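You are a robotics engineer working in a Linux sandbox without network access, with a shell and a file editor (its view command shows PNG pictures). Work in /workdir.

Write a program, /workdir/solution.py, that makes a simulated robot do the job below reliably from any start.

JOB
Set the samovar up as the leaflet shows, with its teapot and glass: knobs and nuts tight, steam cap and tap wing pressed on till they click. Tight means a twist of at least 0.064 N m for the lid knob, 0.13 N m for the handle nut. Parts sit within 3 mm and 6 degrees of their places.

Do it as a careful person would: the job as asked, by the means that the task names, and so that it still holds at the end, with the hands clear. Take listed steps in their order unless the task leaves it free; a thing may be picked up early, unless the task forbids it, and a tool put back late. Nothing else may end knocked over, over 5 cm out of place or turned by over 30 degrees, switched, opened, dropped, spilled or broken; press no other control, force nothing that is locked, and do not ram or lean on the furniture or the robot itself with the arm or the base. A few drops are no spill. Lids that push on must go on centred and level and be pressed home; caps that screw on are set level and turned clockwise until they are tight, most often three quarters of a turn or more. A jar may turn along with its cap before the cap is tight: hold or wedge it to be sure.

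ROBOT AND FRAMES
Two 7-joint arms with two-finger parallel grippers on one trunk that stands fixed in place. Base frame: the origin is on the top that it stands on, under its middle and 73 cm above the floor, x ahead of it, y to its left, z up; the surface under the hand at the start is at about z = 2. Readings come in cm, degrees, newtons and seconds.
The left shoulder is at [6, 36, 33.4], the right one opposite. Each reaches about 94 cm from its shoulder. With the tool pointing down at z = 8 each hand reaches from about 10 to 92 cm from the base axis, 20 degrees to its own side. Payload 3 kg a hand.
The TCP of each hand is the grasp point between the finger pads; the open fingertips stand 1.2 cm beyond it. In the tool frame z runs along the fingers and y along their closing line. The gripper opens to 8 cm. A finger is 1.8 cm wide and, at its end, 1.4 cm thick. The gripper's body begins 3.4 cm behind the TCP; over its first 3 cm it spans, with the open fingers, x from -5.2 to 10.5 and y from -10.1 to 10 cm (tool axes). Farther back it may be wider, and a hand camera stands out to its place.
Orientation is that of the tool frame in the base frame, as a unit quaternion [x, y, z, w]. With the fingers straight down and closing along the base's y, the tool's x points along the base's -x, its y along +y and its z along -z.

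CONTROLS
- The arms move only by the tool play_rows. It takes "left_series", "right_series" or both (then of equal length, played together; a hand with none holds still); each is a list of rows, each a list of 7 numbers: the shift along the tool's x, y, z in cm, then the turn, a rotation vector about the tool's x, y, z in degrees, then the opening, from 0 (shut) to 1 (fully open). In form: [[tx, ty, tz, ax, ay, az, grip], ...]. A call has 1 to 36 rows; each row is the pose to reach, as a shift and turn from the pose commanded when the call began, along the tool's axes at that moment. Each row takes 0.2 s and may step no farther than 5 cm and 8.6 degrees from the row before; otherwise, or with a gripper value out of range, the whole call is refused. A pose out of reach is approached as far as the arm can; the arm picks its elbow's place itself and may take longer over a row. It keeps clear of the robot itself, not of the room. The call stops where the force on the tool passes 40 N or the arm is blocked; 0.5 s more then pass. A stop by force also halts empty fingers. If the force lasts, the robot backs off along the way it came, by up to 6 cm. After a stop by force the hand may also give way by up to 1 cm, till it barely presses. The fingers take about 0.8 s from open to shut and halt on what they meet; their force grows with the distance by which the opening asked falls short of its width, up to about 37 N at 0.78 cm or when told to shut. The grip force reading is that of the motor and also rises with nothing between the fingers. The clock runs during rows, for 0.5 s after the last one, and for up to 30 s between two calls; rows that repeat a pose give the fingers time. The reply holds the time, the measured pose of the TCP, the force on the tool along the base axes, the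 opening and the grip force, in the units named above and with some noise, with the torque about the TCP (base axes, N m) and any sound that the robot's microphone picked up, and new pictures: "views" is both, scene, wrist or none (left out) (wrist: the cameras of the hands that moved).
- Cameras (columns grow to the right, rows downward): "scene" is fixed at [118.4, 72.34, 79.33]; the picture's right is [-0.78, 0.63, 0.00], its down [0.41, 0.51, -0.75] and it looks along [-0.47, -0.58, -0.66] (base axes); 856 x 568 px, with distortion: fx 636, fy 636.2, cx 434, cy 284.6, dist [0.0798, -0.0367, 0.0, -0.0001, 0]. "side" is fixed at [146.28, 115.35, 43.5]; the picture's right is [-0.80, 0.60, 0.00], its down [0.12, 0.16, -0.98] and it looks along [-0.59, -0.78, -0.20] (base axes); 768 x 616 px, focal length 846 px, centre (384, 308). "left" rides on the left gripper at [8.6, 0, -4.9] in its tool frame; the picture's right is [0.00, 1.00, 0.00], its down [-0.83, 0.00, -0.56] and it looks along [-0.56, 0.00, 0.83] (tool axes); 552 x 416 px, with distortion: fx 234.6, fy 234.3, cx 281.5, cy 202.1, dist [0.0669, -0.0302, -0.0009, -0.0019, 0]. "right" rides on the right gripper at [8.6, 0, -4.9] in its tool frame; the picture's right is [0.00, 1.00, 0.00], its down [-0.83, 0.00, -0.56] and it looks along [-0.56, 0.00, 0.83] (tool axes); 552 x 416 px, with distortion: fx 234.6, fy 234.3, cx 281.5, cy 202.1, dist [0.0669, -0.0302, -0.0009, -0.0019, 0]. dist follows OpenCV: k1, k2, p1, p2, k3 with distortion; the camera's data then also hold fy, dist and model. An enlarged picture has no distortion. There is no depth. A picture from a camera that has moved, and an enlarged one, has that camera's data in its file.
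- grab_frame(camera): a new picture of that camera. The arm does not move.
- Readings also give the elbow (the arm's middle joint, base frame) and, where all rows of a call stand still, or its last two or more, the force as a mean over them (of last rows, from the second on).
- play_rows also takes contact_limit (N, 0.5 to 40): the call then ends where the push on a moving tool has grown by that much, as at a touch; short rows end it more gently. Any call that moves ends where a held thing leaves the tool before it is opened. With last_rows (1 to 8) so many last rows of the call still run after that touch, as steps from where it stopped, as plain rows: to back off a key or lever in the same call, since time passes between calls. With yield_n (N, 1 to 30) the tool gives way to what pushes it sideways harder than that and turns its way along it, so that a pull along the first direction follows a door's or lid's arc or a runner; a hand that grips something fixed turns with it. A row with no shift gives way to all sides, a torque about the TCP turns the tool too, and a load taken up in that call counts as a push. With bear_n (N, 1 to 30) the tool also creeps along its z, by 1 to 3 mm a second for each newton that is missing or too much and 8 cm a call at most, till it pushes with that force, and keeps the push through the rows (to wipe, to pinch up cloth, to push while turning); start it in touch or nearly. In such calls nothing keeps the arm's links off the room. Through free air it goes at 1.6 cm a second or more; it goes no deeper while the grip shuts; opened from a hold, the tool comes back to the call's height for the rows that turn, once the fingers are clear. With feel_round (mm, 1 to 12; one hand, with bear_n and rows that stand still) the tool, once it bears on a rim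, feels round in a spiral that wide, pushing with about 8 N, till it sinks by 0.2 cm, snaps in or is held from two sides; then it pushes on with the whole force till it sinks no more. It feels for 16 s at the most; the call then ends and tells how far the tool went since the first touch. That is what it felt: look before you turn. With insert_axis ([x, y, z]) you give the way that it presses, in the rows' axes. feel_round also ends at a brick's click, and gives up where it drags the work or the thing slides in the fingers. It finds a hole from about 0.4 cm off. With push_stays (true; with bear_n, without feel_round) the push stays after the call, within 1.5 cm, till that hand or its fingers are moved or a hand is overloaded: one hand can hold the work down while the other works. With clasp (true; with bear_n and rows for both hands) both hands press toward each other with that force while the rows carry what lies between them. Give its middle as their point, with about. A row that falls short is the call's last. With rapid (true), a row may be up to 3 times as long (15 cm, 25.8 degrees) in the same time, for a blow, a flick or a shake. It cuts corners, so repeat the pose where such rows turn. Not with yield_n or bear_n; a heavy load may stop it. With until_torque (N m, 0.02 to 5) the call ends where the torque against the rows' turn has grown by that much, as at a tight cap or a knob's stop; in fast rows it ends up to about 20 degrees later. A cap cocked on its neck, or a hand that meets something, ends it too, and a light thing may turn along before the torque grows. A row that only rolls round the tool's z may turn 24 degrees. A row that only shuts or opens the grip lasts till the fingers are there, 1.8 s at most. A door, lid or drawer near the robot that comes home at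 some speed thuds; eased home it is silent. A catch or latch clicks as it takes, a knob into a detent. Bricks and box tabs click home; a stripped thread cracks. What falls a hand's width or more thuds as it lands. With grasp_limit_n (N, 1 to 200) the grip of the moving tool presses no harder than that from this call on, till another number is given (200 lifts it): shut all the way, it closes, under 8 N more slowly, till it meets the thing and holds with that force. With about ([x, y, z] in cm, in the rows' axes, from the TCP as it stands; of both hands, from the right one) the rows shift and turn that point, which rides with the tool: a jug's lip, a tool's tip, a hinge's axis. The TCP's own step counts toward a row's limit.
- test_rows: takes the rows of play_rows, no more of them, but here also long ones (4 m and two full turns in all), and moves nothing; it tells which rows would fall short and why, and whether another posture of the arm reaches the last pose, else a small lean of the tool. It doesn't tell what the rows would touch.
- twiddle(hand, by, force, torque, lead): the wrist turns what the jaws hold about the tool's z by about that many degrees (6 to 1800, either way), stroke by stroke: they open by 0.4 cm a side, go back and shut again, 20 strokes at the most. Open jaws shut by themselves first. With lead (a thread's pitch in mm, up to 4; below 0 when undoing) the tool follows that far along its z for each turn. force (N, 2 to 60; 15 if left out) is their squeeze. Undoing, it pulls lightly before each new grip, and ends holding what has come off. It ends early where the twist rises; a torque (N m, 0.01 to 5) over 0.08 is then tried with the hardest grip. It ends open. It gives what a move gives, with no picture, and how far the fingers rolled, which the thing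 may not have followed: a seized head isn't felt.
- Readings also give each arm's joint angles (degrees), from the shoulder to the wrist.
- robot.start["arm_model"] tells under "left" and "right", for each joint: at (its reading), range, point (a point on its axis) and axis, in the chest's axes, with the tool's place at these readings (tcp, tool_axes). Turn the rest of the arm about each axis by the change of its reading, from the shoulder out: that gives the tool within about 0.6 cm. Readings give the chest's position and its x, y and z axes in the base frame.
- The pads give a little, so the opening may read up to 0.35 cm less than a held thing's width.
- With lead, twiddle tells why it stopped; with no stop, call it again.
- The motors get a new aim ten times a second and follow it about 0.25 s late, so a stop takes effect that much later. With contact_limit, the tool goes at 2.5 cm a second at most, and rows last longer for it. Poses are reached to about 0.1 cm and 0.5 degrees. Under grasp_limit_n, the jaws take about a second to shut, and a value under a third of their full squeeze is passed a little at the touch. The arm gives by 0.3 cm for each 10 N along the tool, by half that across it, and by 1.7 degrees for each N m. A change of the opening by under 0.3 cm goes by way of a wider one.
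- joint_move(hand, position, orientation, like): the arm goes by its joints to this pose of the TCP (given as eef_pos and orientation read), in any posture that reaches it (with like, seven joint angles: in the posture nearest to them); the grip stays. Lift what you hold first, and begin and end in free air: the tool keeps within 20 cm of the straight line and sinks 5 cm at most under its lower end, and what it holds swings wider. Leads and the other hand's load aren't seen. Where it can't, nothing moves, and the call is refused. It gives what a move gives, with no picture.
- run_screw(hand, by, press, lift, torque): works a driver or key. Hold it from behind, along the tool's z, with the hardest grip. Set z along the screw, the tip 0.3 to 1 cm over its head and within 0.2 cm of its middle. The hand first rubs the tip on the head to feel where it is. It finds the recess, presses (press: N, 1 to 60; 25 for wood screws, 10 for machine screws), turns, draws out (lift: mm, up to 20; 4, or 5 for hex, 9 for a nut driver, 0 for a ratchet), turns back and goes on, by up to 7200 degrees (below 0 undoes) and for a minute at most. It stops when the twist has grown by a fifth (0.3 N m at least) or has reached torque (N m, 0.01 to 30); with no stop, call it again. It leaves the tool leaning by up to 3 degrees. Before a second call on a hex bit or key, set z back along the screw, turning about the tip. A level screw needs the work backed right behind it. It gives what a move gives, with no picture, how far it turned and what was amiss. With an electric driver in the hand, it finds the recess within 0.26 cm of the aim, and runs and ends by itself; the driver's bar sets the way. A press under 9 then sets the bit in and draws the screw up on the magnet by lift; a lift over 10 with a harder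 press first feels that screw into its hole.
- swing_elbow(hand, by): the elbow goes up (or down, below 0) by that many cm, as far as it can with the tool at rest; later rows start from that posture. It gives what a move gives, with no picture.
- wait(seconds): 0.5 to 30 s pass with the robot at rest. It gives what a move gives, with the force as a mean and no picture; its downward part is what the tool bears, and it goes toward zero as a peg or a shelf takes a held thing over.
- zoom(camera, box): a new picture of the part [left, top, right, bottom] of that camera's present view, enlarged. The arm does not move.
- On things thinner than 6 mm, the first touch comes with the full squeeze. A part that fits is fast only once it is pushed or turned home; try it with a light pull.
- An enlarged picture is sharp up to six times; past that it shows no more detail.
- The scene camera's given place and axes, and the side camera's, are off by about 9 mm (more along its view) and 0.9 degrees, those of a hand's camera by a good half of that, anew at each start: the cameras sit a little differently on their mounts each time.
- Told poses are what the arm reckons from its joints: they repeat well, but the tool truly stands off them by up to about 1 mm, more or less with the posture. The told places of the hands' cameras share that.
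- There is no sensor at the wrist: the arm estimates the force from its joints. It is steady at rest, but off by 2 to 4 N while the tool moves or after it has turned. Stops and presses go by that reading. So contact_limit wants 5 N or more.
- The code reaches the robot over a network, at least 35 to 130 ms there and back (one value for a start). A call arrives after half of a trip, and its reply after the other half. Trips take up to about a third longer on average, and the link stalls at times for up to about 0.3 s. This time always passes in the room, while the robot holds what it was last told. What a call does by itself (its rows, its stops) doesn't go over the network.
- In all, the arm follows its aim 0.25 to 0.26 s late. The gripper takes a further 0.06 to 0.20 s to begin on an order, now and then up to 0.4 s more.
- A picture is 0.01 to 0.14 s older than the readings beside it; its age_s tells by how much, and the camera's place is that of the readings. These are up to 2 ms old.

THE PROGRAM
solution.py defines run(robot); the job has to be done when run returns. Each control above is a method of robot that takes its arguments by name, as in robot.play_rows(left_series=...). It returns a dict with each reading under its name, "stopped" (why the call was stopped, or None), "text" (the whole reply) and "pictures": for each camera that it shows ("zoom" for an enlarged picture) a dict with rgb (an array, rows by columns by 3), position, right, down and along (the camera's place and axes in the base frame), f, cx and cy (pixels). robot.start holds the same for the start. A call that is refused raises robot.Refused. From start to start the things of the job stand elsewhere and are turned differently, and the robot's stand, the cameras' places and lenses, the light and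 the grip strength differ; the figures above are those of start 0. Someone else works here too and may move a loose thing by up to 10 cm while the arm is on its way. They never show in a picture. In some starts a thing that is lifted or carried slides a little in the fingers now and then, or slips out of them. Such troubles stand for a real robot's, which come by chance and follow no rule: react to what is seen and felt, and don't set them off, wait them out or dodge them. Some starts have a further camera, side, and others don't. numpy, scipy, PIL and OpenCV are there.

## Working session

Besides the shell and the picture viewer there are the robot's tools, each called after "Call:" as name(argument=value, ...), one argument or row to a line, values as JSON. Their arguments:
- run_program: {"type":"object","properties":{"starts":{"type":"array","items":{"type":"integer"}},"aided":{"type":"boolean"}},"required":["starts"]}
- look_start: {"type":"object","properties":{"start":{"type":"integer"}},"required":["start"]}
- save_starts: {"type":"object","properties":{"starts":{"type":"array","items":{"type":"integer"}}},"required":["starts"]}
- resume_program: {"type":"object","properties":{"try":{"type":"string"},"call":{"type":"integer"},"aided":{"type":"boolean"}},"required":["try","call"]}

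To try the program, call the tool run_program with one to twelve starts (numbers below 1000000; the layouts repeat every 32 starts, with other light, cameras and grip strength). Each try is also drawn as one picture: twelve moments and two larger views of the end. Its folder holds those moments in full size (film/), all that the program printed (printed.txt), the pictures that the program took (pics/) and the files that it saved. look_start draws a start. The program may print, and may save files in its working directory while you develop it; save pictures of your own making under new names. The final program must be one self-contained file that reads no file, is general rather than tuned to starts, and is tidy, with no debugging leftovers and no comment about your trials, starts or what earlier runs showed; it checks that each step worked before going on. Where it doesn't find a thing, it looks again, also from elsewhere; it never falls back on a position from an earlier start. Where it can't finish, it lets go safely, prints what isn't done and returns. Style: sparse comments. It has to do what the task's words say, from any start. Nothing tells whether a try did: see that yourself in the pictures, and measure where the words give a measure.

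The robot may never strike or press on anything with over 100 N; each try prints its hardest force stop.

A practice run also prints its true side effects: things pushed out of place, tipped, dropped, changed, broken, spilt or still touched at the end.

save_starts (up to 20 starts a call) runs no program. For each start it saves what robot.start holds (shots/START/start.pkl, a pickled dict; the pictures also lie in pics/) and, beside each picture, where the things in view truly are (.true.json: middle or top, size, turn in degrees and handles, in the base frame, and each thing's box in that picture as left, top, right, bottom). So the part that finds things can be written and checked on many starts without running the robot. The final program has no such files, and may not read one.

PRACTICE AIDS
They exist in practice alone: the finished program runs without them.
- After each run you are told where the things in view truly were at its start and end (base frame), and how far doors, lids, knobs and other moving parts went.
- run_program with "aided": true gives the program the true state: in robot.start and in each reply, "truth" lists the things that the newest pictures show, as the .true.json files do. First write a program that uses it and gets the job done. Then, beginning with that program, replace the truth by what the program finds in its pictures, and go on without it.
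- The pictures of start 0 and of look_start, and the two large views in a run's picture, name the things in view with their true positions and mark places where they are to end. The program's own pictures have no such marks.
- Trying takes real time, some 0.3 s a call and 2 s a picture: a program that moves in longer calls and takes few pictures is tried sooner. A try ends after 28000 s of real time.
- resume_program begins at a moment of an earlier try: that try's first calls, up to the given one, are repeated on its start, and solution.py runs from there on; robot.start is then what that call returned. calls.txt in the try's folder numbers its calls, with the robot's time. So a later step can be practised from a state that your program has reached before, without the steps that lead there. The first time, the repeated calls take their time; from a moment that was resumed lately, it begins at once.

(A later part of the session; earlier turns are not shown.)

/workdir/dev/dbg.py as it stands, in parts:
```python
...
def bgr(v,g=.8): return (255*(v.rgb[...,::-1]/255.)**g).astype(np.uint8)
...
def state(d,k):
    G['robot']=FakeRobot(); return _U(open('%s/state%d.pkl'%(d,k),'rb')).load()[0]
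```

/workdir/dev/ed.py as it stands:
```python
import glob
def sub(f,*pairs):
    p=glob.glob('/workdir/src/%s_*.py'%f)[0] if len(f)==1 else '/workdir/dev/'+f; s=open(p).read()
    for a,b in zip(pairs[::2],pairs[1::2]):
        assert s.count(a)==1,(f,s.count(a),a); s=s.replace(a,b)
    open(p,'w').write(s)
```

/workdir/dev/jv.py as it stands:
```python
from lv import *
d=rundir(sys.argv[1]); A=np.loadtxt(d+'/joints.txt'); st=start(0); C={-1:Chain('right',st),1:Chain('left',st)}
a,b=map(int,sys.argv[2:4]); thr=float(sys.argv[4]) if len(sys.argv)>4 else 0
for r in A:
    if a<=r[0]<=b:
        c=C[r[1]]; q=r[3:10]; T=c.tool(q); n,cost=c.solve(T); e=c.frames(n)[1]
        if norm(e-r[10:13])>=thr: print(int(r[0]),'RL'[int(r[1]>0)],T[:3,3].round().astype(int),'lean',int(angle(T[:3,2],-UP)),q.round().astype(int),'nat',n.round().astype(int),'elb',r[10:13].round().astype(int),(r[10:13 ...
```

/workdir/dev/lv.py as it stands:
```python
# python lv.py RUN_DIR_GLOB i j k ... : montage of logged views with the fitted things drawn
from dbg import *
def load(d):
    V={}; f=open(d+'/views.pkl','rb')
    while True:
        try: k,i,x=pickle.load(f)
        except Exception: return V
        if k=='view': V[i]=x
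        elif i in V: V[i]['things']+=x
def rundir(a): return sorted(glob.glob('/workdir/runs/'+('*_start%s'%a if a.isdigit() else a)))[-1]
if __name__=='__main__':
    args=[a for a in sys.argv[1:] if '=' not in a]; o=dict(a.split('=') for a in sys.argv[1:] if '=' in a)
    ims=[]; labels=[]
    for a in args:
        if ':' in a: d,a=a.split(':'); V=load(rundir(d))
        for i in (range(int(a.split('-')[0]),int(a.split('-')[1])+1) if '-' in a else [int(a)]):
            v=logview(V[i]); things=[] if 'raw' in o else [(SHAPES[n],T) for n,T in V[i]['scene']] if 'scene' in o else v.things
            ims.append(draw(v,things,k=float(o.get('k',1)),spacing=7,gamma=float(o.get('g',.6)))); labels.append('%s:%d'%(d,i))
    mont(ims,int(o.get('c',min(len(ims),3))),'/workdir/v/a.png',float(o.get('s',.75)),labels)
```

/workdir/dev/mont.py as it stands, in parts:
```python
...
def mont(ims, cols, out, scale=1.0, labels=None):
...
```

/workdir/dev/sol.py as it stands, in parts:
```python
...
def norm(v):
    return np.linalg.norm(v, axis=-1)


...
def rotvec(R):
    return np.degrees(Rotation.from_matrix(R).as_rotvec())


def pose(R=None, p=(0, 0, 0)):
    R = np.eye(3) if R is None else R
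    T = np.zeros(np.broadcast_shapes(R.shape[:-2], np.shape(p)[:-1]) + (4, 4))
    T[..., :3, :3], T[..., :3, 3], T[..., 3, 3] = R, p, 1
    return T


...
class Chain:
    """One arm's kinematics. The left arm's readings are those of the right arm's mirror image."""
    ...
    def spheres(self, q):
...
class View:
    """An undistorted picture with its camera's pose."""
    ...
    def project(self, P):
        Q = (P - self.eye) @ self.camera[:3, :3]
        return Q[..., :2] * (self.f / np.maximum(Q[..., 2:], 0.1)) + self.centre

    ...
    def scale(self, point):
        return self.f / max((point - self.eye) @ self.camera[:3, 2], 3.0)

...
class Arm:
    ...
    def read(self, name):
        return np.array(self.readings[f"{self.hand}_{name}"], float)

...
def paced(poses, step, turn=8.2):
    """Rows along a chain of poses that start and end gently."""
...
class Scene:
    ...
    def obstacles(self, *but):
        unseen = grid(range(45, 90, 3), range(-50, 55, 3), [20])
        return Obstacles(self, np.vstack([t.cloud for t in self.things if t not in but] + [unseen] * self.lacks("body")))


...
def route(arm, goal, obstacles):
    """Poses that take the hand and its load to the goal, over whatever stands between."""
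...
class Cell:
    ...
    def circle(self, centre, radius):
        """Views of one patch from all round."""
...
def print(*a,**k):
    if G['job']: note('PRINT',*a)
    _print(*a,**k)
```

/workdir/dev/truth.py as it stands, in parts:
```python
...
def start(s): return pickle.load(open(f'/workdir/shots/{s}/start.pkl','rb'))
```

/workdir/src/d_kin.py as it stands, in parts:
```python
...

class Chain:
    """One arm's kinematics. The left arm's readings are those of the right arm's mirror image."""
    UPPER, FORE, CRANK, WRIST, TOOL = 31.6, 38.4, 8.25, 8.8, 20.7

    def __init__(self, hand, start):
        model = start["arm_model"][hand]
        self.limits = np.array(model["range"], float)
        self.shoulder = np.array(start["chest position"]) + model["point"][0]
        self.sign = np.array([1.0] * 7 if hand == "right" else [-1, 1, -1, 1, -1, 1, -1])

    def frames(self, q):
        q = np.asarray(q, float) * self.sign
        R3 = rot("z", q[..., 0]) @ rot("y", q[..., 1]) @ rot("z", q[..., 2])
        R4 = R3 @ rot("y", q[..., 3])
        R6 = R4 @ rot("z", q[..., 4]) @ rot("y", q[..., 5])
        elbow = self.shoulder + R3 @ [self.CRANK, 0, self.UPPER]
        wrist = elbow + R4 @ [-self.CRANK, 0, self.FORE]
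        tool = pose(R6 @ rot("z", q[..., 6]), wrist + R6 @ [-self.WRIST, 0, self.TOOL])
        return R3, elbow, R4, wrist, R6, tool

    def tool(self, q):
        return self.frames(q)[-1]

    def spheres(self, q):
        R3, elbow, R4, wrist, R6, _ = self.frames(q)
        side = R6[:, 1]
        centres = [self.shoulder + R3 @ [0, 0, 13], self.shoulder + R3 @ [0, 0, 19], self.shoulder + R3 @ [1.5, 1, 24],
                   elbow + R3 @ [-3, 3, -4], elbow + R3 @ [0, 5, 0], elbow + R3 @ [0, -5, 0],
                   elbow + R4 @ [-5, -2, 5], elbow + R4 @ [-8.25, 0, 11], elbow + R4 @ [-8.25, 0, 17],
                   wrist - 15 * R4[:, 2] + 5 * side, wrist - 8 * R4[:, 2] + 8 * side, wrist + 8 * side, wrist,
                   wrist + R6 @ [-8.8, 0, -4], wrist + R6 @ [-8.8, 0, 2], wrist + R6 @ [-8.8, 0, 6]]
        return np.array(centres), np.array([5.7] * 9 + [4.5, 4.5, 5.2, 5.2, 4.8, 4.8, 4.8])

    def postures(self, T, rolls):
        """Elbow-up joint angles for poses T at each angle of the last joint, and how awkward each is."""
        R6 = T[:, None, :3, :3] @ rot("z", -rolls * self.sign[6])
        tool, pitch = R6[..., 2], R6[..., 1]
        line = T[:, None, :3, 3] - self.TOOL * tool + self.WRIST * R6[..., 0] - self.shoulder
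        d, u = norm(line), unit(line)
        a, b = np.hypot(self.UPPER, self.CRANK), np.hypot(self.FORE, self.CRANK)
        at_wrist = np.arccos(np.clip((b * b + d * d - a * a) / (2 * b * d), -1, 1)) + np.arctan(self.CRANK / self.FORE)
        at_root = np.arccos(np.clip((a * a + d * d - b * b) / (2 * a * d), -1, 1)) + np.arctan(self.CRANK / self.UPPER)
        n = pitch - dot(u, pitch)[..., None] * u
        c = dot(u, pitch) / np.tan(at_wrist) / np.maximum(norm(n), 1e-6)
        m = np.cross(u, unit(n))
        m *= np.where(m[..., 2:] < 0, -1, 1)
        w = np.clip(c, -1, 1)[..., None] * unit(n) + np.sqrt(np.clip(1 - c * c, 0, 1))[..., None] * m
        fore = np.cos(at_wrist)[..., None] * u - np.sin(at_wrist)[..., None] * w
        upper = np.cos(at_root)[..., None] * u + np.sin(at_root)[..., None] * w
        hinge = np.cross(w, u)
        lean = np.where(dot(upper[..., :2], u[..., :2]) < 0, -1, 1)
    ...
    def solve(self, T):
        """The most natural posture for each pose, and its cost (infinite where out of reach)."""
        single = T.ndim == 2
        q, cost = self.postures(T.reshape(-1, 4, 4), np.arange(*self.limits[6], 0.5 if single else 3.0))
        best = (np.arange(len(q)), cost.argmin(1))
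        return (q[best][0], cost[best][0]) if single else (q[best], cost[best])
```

```bash
cd /workdir/dev; grep ' X ' ../runs/019_start0/log.txt | cut -c1-220; python jv.py 0 3 100
```

```text
4|8 X 0.80 [-0.04 -0.07 0.10 0.00 0.00 0.00] None clock: 8.8 left_eef_pos: [42.04, 56.02, 42.02] left_orientation: [0.0, 1.0, 0.0, 0.0] left_wrist_force: [-1.8, -1.3, -0.2] left_wrist_torque: [0.07, -
6|13 X 1.10 [0.02 0.02 -0.15 -0.26 0.02 0.00] None 
8|17 X 1.10 [0.03 -0.02 0.01 -0.05 0.07 0.22] None 
10|24 X 0.90 [-0.15 -0.03 0.13 -0.12 -0.32 -0.48] None 
12|31 X 0.80 [0.13 -0.04 -0.04 -0.09 -0.33 0.27] None 
14|37 X 1.20 [0.04 -0.01 -0.04 0.11 -0.11 -0.11] None 
16|41 X 0.80 [-0.13 0.07 -0.03 0.11 -0.11 -0.11] None 
18|45 X 0.80 [0.08 0.14 0.12 -0.22 -0.26 0.51] None 
20|50 X 1.00 [-0.02 0.00 0.07 0.34 -0.11 0.00] None clock: 50.2 left_eef_pos: [42.04, 56.02, 42.02] left_orientation: [0.0, 1.0, 0.0, 0.0] left_wrist_force: [-1.0, 0.3, 0.7] left_wrist_torque: [-0.14, -
22|55 X 1.00 [-0.04 0.01 0.04 0.14 -0.21 0.00] None 
24|58 X 0.90 [0.02 0.04 0.02 0.20 0.07 0.16] None 
26|66 X 1.70 [-0.03 -0.02 -0.02 0.18 -0.19 0.13] None 
28|73 X 1.30 [-0.06 -0.00 0.02 -0.11 0.03 -0.20] None 
30|80 X 1.50 [0.01 -0.06 -0.01 0.23 0.11 0.23] None 
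32|84 X 1.00 [-0.05 0.01 -0.02 -0.11 0.23 -0.23] None 
34|88 X 0.90 [0.02 -0.01 0.02 0.15 0.18 0.18] None 
3 R [61  9 28] lean 0 [ 25  33  19  81 -11  68  45] nat [40 32 -1 81  0 67 39] elb [ 26 -24  56] [ 2 -3  0]
4 R [61  9 28] lean 0 [ 25  33  19  81 -11  68  45] nat [39 32  1 81  0 67 40] elb [ 26 -24  56] [ 2 -2  0]
5 R [ 80 -32  22] lean 0 [ -16   45   28   73  -21   67 -107] nat [   3   41    0   74    0   65 -117] elb [ 33 -40  51] [ 0 -5 -1]
6 R [ 80 -32  22] lean 0 [ -10   43   19   73  -14   66 -110] nat [   3   41    0   74    0   65 -117] elb [ 33 -38  51] [ 0 -4  0]
7 R [84 -5 22] lean 25 [   9   53   22   64  -37   46 -139] nat [  24   51   -2   65  -12   41 -149] elb [ 35 -28  46] [ 2 -4 -1]
8 R [84 -5 22] lean 25 [  17   51   10   65  -24   43 -144] nat [  24   51   -2   65  -12   41 -149] elb [ 34 -26  47] [ 1 -2  0]
9 R [ 50 -20  22] lean 0 [ 31  -4 -12 142  -2  42  61] nat [ 17  -4   3 142   0  42  60] elb [ 12 -34  65] [0 0 0]
10 R [ 50 -20  22] lean 0 [ 31  -4 -12 142  -2  42  60] nat [ 18  -4   2 142   0  42  60] elb [ 12 -34  65] [0 0 0]
11 R [61  9 28] lean 0 [  33   32    8   80   -4   68 -108] nat [  39   32    1   80    0   68 -110] elb [ 25 -22  56] [ 1 -1  0]
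12 R [61  9 28] lean 0 [  33   32    8   80   -4   68 -108] nat [  39   32    1   80    0   68 -110] elb [ 25 -22  56] [ 1 -1  0]
13 R [ 80 -32  22] lean 0 [ 19  44 -23  74  17  66  -5] nat [ 3 41  0 74  0 65  3] elb [ 33 -30  51] [ 0  4 -1]
14 R [ 80 -32  22] lean 0 [ 10  42 -10  74   7  65   0] nat [ 3 41  0 74  0 65  3] elb [ 33 -33  52] [0 2 0]
15 R [50  0 28] lean 0 [ 38   7   2 118   0  55  40] nat [ 38   7   2 118   0  55  40] elb [ 15 -28  64] [0 0 0]
16 R [50  0 28] lean 0 [ 37   7   2 118   0  55  40] nat [ 37   7   2 118   0  55  40] elb [ 15 -28  64] [0 0 0]
17 R [ 75 -20  20] lean 0 [  9  36   5  87  -3  58 -85] nat [ 13  36   0  87   1  58 -87] elb [ 31 -32  54] [ 0 -1  0]
18 R [ 75 -20  20] lean 0 [  9  36   5  87  -3  58 -85] nat [ 13  36  -1  87   1  58 -87] elb [ 31 -32  54] [ 0 -1  0]
19 R [61  9 28] lean 0 [43 31 -5 82  3 66 37] nat [39 31  0 82  0 66 39] elb [ 24 -20  56] [-1  1  0]
20 R [61  9 28] lean 0 [38 32  1 81 -1 68 40] nat [39 32  0 81  0 67 40] elb [ 25 -21  56] [0 0 0]
21 R [ 80 -32  22] lean 0 [  -6   42   12   74   -9   65 -113] nat [   3   41    0   74    0   64 -117] elb [ 33 -37  52] [ 0 -2  0]
22 R [ 80 -32  22] lean 0 [   2   41    2   74   -1   64 -117] nat [   3   41    0   74    0   64 -117] elb [ 33 -35  52] [0 0 0]
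23 R [84 -5 22] lean 24 [  18   51    8   64  -23   43 -145] nat [  24   51   -2   65  -13   42 -149] elb [ 34 -26  47] [ 1 -2  0]
24 R [84 -5 22] lean 25 [  23   51    0   66  -14   41 -148] nat [  24   51   -2   66  -13   41 -149] elb [ 33 -24  47] [0 0 0]
25 R [ 50 -20  22] lean 0 [ 47  -5 -27 142  -4  43  63] nat [ 20  -4   0 142   0  43  60] elb [ 12 -35  66] [ 0 -1  0]
26 R [ 50 -20  22] lean 0 [ 23  -4  -3 142  -1  42  61] nat [ 20  -4   0 142   0  42  60] elb [ 12 -34  66] [0 0 0]
27 R [61  9 28] lean 0 [  24   33   20   81  -11   68 -105] nat [  40   31    0   81    1   67 -112] elb [ 26 -24  56] [ 2 -3  0]
28 R [61  9 28] lean 0 [  38   32    2   81   -1   68 -110] nat [  40   32    0   81    0   67 -111] elb [ 25 -21  56] [0 0 0]
29 R [ 80 -32  22] lean 0 [ 21  44 -25  74  19  66  -6] nat [ 3 41  0 75  0 64  3] elb [ 33 -30  51] [ 0  5 -1]
30 R [ 80 -32  22] lean 0 [ 3 41  0 74  0 65  3] nat [ 3 41  0 74 -1 65  4] elb [ 33 -34  52] [0 0 0]
31 R [50  0 28] lean 0 [ 27   6  13 118  -2  55  40] nat [ 40   6  -1 119   0  55  39] elb [ 16 -29  64] [ 1 -1  0]
32 R [50  0 28] lean 0 [ 34   7   5 118   0  55  39] nat [ 38   7   1 118   0  55  39] elb [ 15 -29  64] [0 0 0]
33 R [ 75 -20  20] lean 0 [  9  36   5  87  -4  58 -85] nat [ 13  35   1  87  -1  58 -86] elb [ 31 -31  54] [ 0 -1  0]
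34 R [ 75 -20  20] lean 0 [ 13  36   0  87   0  58 -86] nat [ 13  36   0  87   0  58 -86] elb [ 31 -30  54] [0 0 0]
```

```bash
cd /workdir/dev; cat > q2.py <<'E'
from lv import *
ims=[]
for s,f,call in ((21,11,121),(18,8,252)):
    d=rundir(str(s)); A=np.loadtxt(d+'/joints.txt'); r=A[A[:,0]==call][0]; st=start(s); p=dict(st['pictures']['scene']); im=cv2.imread(glob.glob(d+'/film/%02d_*'%f)[0])[...,::-1]
    print(im.shape,p['rgb'].shape); p['rgb']=cv2.resize(im,p['rgb'].shape[1::-1]); v=View(p); im=bgr(v).copy()
    C=Chain(HANDS[int(r[1]>0)],st)
    for c,rad in zip(*C.spheres(r[3:10])): cv2.circle(im,tuple(v.project(c).astype(int)),int(rad*v.scale(c)),(0,255,0),1,cv2.LINE_AA)
    ims.append(im)
mont(ims,2,'../v/a.png',.95)
E
python q2.py
```

```text
(400, 640, 3) (568, 856, 3)
(400, 640, 3) (568, 856, 3)
```

View /workdir/v/a.png

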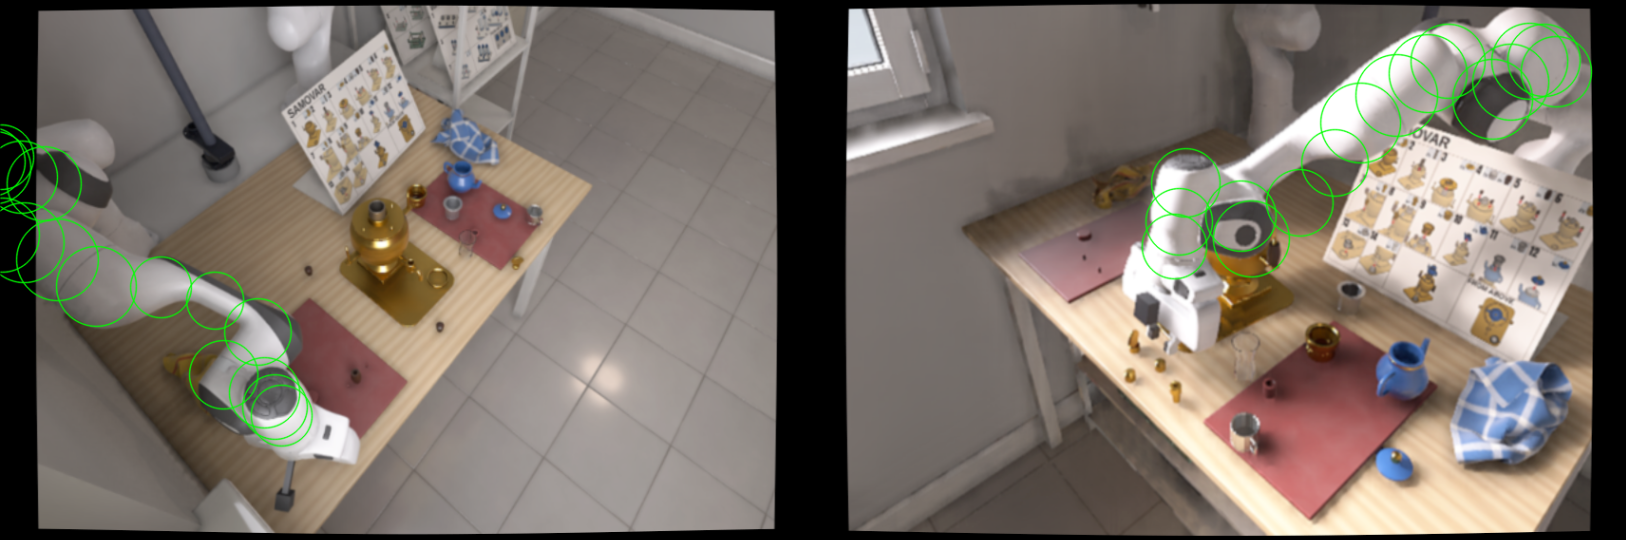

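```bash
cd /workdir/dev; python - <<'E'
from ed import sub
s=open('../src/d_kin.py').read()
a=s.index('class Chain:'); b=s.index('    def postures(')
s=s[:a]+'''class Chain:
    """One arm's kinematics. The left arm is the right arm's mirror image."""
    UPPER, FORE, CRANK, WRIST, TOOL = 31.6, 38.4, 8.25, 8.8, 20.7
    # Spheres that fill the arm: link, centre in the link's frame, radius.
    SPHERES = np.array([
        (0, 0, 0, 13, 5.7), (0, 0, 0, 19, 5.7), (0, 1.5, 1, 24, 5.7), (0, 5.2, 4, 27.6, 5.7), (1, 0, 6.5, 0, 5.7), (1, 0, 0, 0, 5.7),
        (1, 0, -6.5, 0, 5.7), (1, -5, -2.5, 5, 5.7), (1, -8.25, 0, 11, 5.7), (1, -8.25, 0, 17, 5.7), (2, 0, 4, -15, 5),
        (2, 0, 3, -8, 4.5), (2, 0, 8, -7, 4.8), (2, 0, 8, 0, 5.4), (3, 0, 0, 0, 5.6), (3, -8.8, 0, -4, 4.8), (3, -8.8, 0, 2, 4.8),
        (3, -8.8, 0, 6, 4.8)])

    def __init__(self, hand, start):
        model = start["arm_model"][hand]
        self.limits = np.array(model["range"], float)
        self.shoulder = np.array(start["chest position"]) + model["point"][0]
        self.sign = np.array([1.0] * 7 if hand == "right" else [-1, 1, -1, 1, -1, 1, -1])

    def frames(self, q):
        """Poses of the upper arm, the elbow, the forearm, the wrist and the tool."""
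        R = [rot(axis, turn) for axis, turn in zip("zyzyzyz", np.moveaxis(q * self.sign, -1, 0))]
        links = [pose(R[0] @ R[1] @ R[2], self.shoulder)]
        for turn, offset in zip(R[3:], ([self.CRANK, 0, self.UPPER], [-self.CRANK, 0, self.FORE], 0 * UP, [-self.WRIST, 0, self.TOOL])):
            links.append(links[-1] @ pose(turn, offset))
        return np.stack(links, -3)

    def tool(self, q):
        return self.frames(q)[..., -1, :, :]

    def spheres(self, q):
        links = self.frames(q)[..., self.SPHERES[:, 0].astype(int), :3, :]
        return dot(links[..., :3], self.SPHERES[:, None, 1:4] * [1, self.sign[0], 1]) + links[..., 3], self.SPHERES[:, 4]

    def follow(self, q, tools):
        """The postures that the arm takes by itself along a path, each the nearest to the one before."""
        path = []
        for tool in np.repeat(tools, 2, 0):
            misses = inv(tool) @ self.tool(q + np.eye(8, 7, -1))
            misses = np.c_[misses[:, :3, 3], rotvec(misses[:, :3, :3]) / 3]
            J = misses[1:] - misses[0]
            q = np.clip(q - J @ np.linalg.solve(J.T @ J + 0.001 * np.eye(6), misses[0]), *self.limits.T)
            path.append(q)
        return np.array(path[1::2])

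'''+s[b:]
open('../src/d_kin.py','w').write(s)
sub('jv.py','e=c.frames(n)[1]','e=c.frames(n)[1,:3,3]')
E
cat > q3.py <<'E'
from lv import *
d=rundir('019*'); A=np.loadtxt(d+'/joints.txt'); J=state('/workdir/runs/016_start0',0); a=J.arms[0]; C=a.chain
class F: pass
for i in range(2,34,2):
    q0,q1,q2=A[i-1,3:10],A[i,3:10],A[i+1,3:10]; T0=C.tool(q0); T1=C.tool(q1)
    a.readings['right_eef_pos']=T0[:3,3]; a.readings['right_orientation']=Rotation.from_matrix(T0[:3,:3]).as_quat()
    path=route(a,T1,J.scene.obstacles()); t=time.time(); q=C.follow(q0,np.array(paced([T0,*path],4,15)))[-1]
    print(q1.round(),q.round(),'%.2fs'%(time.time()-t),'dev',norm(C.tool((q1+q2)/2)[:3,3]-T1[:3,3]).round(2),np.abs(q1-q2).max().round())
E
python q3.py
```

```text
[ 25.  33.  19.  81. -11.  68.  45.] [ 24.  33.  20.  81. -12.  68.  45.] 0.01s dev 0.08 0.0
[ -16.   45.   28.   73.  -21.   67. -107.] [ -17.   45.   29.   73.  -22.   68. -107.] 0.00s dev 0.08 9.0
[   9.   53.   22.   64.  -37.   46. -139.] [   9.   53.   22.   64.  -37.   46. -139.] 0.00s dev 0.23 13.0
[ 31.  -4. -12. 142.  -2.  42.  61.] [ 36.  -4. -16. 142.  -2.  42.  61.] 0.01s dev 0.04 0.0
[  33.   32.    8.   80.   -4.   68. -108.] [  32.   32.    9.   80.   -5.   68. -108.] 0.01s dev 0.02 0.0
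[ 19.  44. -23.  74.  17.  66.  -5.] [ 18.  43. -22.  74.  16.  66.  -5.] 0.00s dev 0.22 13.0
[ 38.   7.   2. 118.  -0.  55.  40.] [ 39.   7.   0. 118.  -0.  55.  39.] 0.00s dev 0.06 0.0
[  9.  36.   5.  87.  -3.  58. -85.] [ 10.  36.   4.  87.  -2.  58. -85.] 0.00s dev 0.08 0.0
[43. 31. -5. 82.  3. 66. 37.] [43. 31. -4. 82.  2. 66. 38.] 0.00s dev 0.14 6.0
[  -6.   42.   12.   74.   -9.   65. -113.] [  -5.   42.   11.   74.   -8.   65. -113.] 0.00s dev 0.1 11.0
[  18.   51.    8.   64.  -23.   43. -145.] [  19.   51.    7.   65.  -22.   43. -145.] 0.00s dev 0.03 9.0
[ 47.  -5. -27. 142.  -4.  43.  63.] [ 53.  -5. -33. 141.  -4.  43.  63.] 0.01s dev 0.06 25.0
[  24.   33.   20.   81.  -11.   68. -105.] [  26.   33.   18.   81.  -10.   67. -106.] 0.01s dev 0.46 18.0
[ 21.  44. -25.  74.  19.  66.  -6.] [ 22.  44. -27.  74.  21.  66.  -7.] 0.00s dev 0.9 26.0
[ 27.   6.  13. 118.  -2.  55.  40.] [ 27.   6.  13. 119.  -2.  55.  40.] 0.00s dev 0.09 8.0
[  9.  36.   5.  87.  -4.  58. -85.] [  8.  36.   6.  87.  -5.  58. -84.] 0.00s dev 0.09 5.0
```

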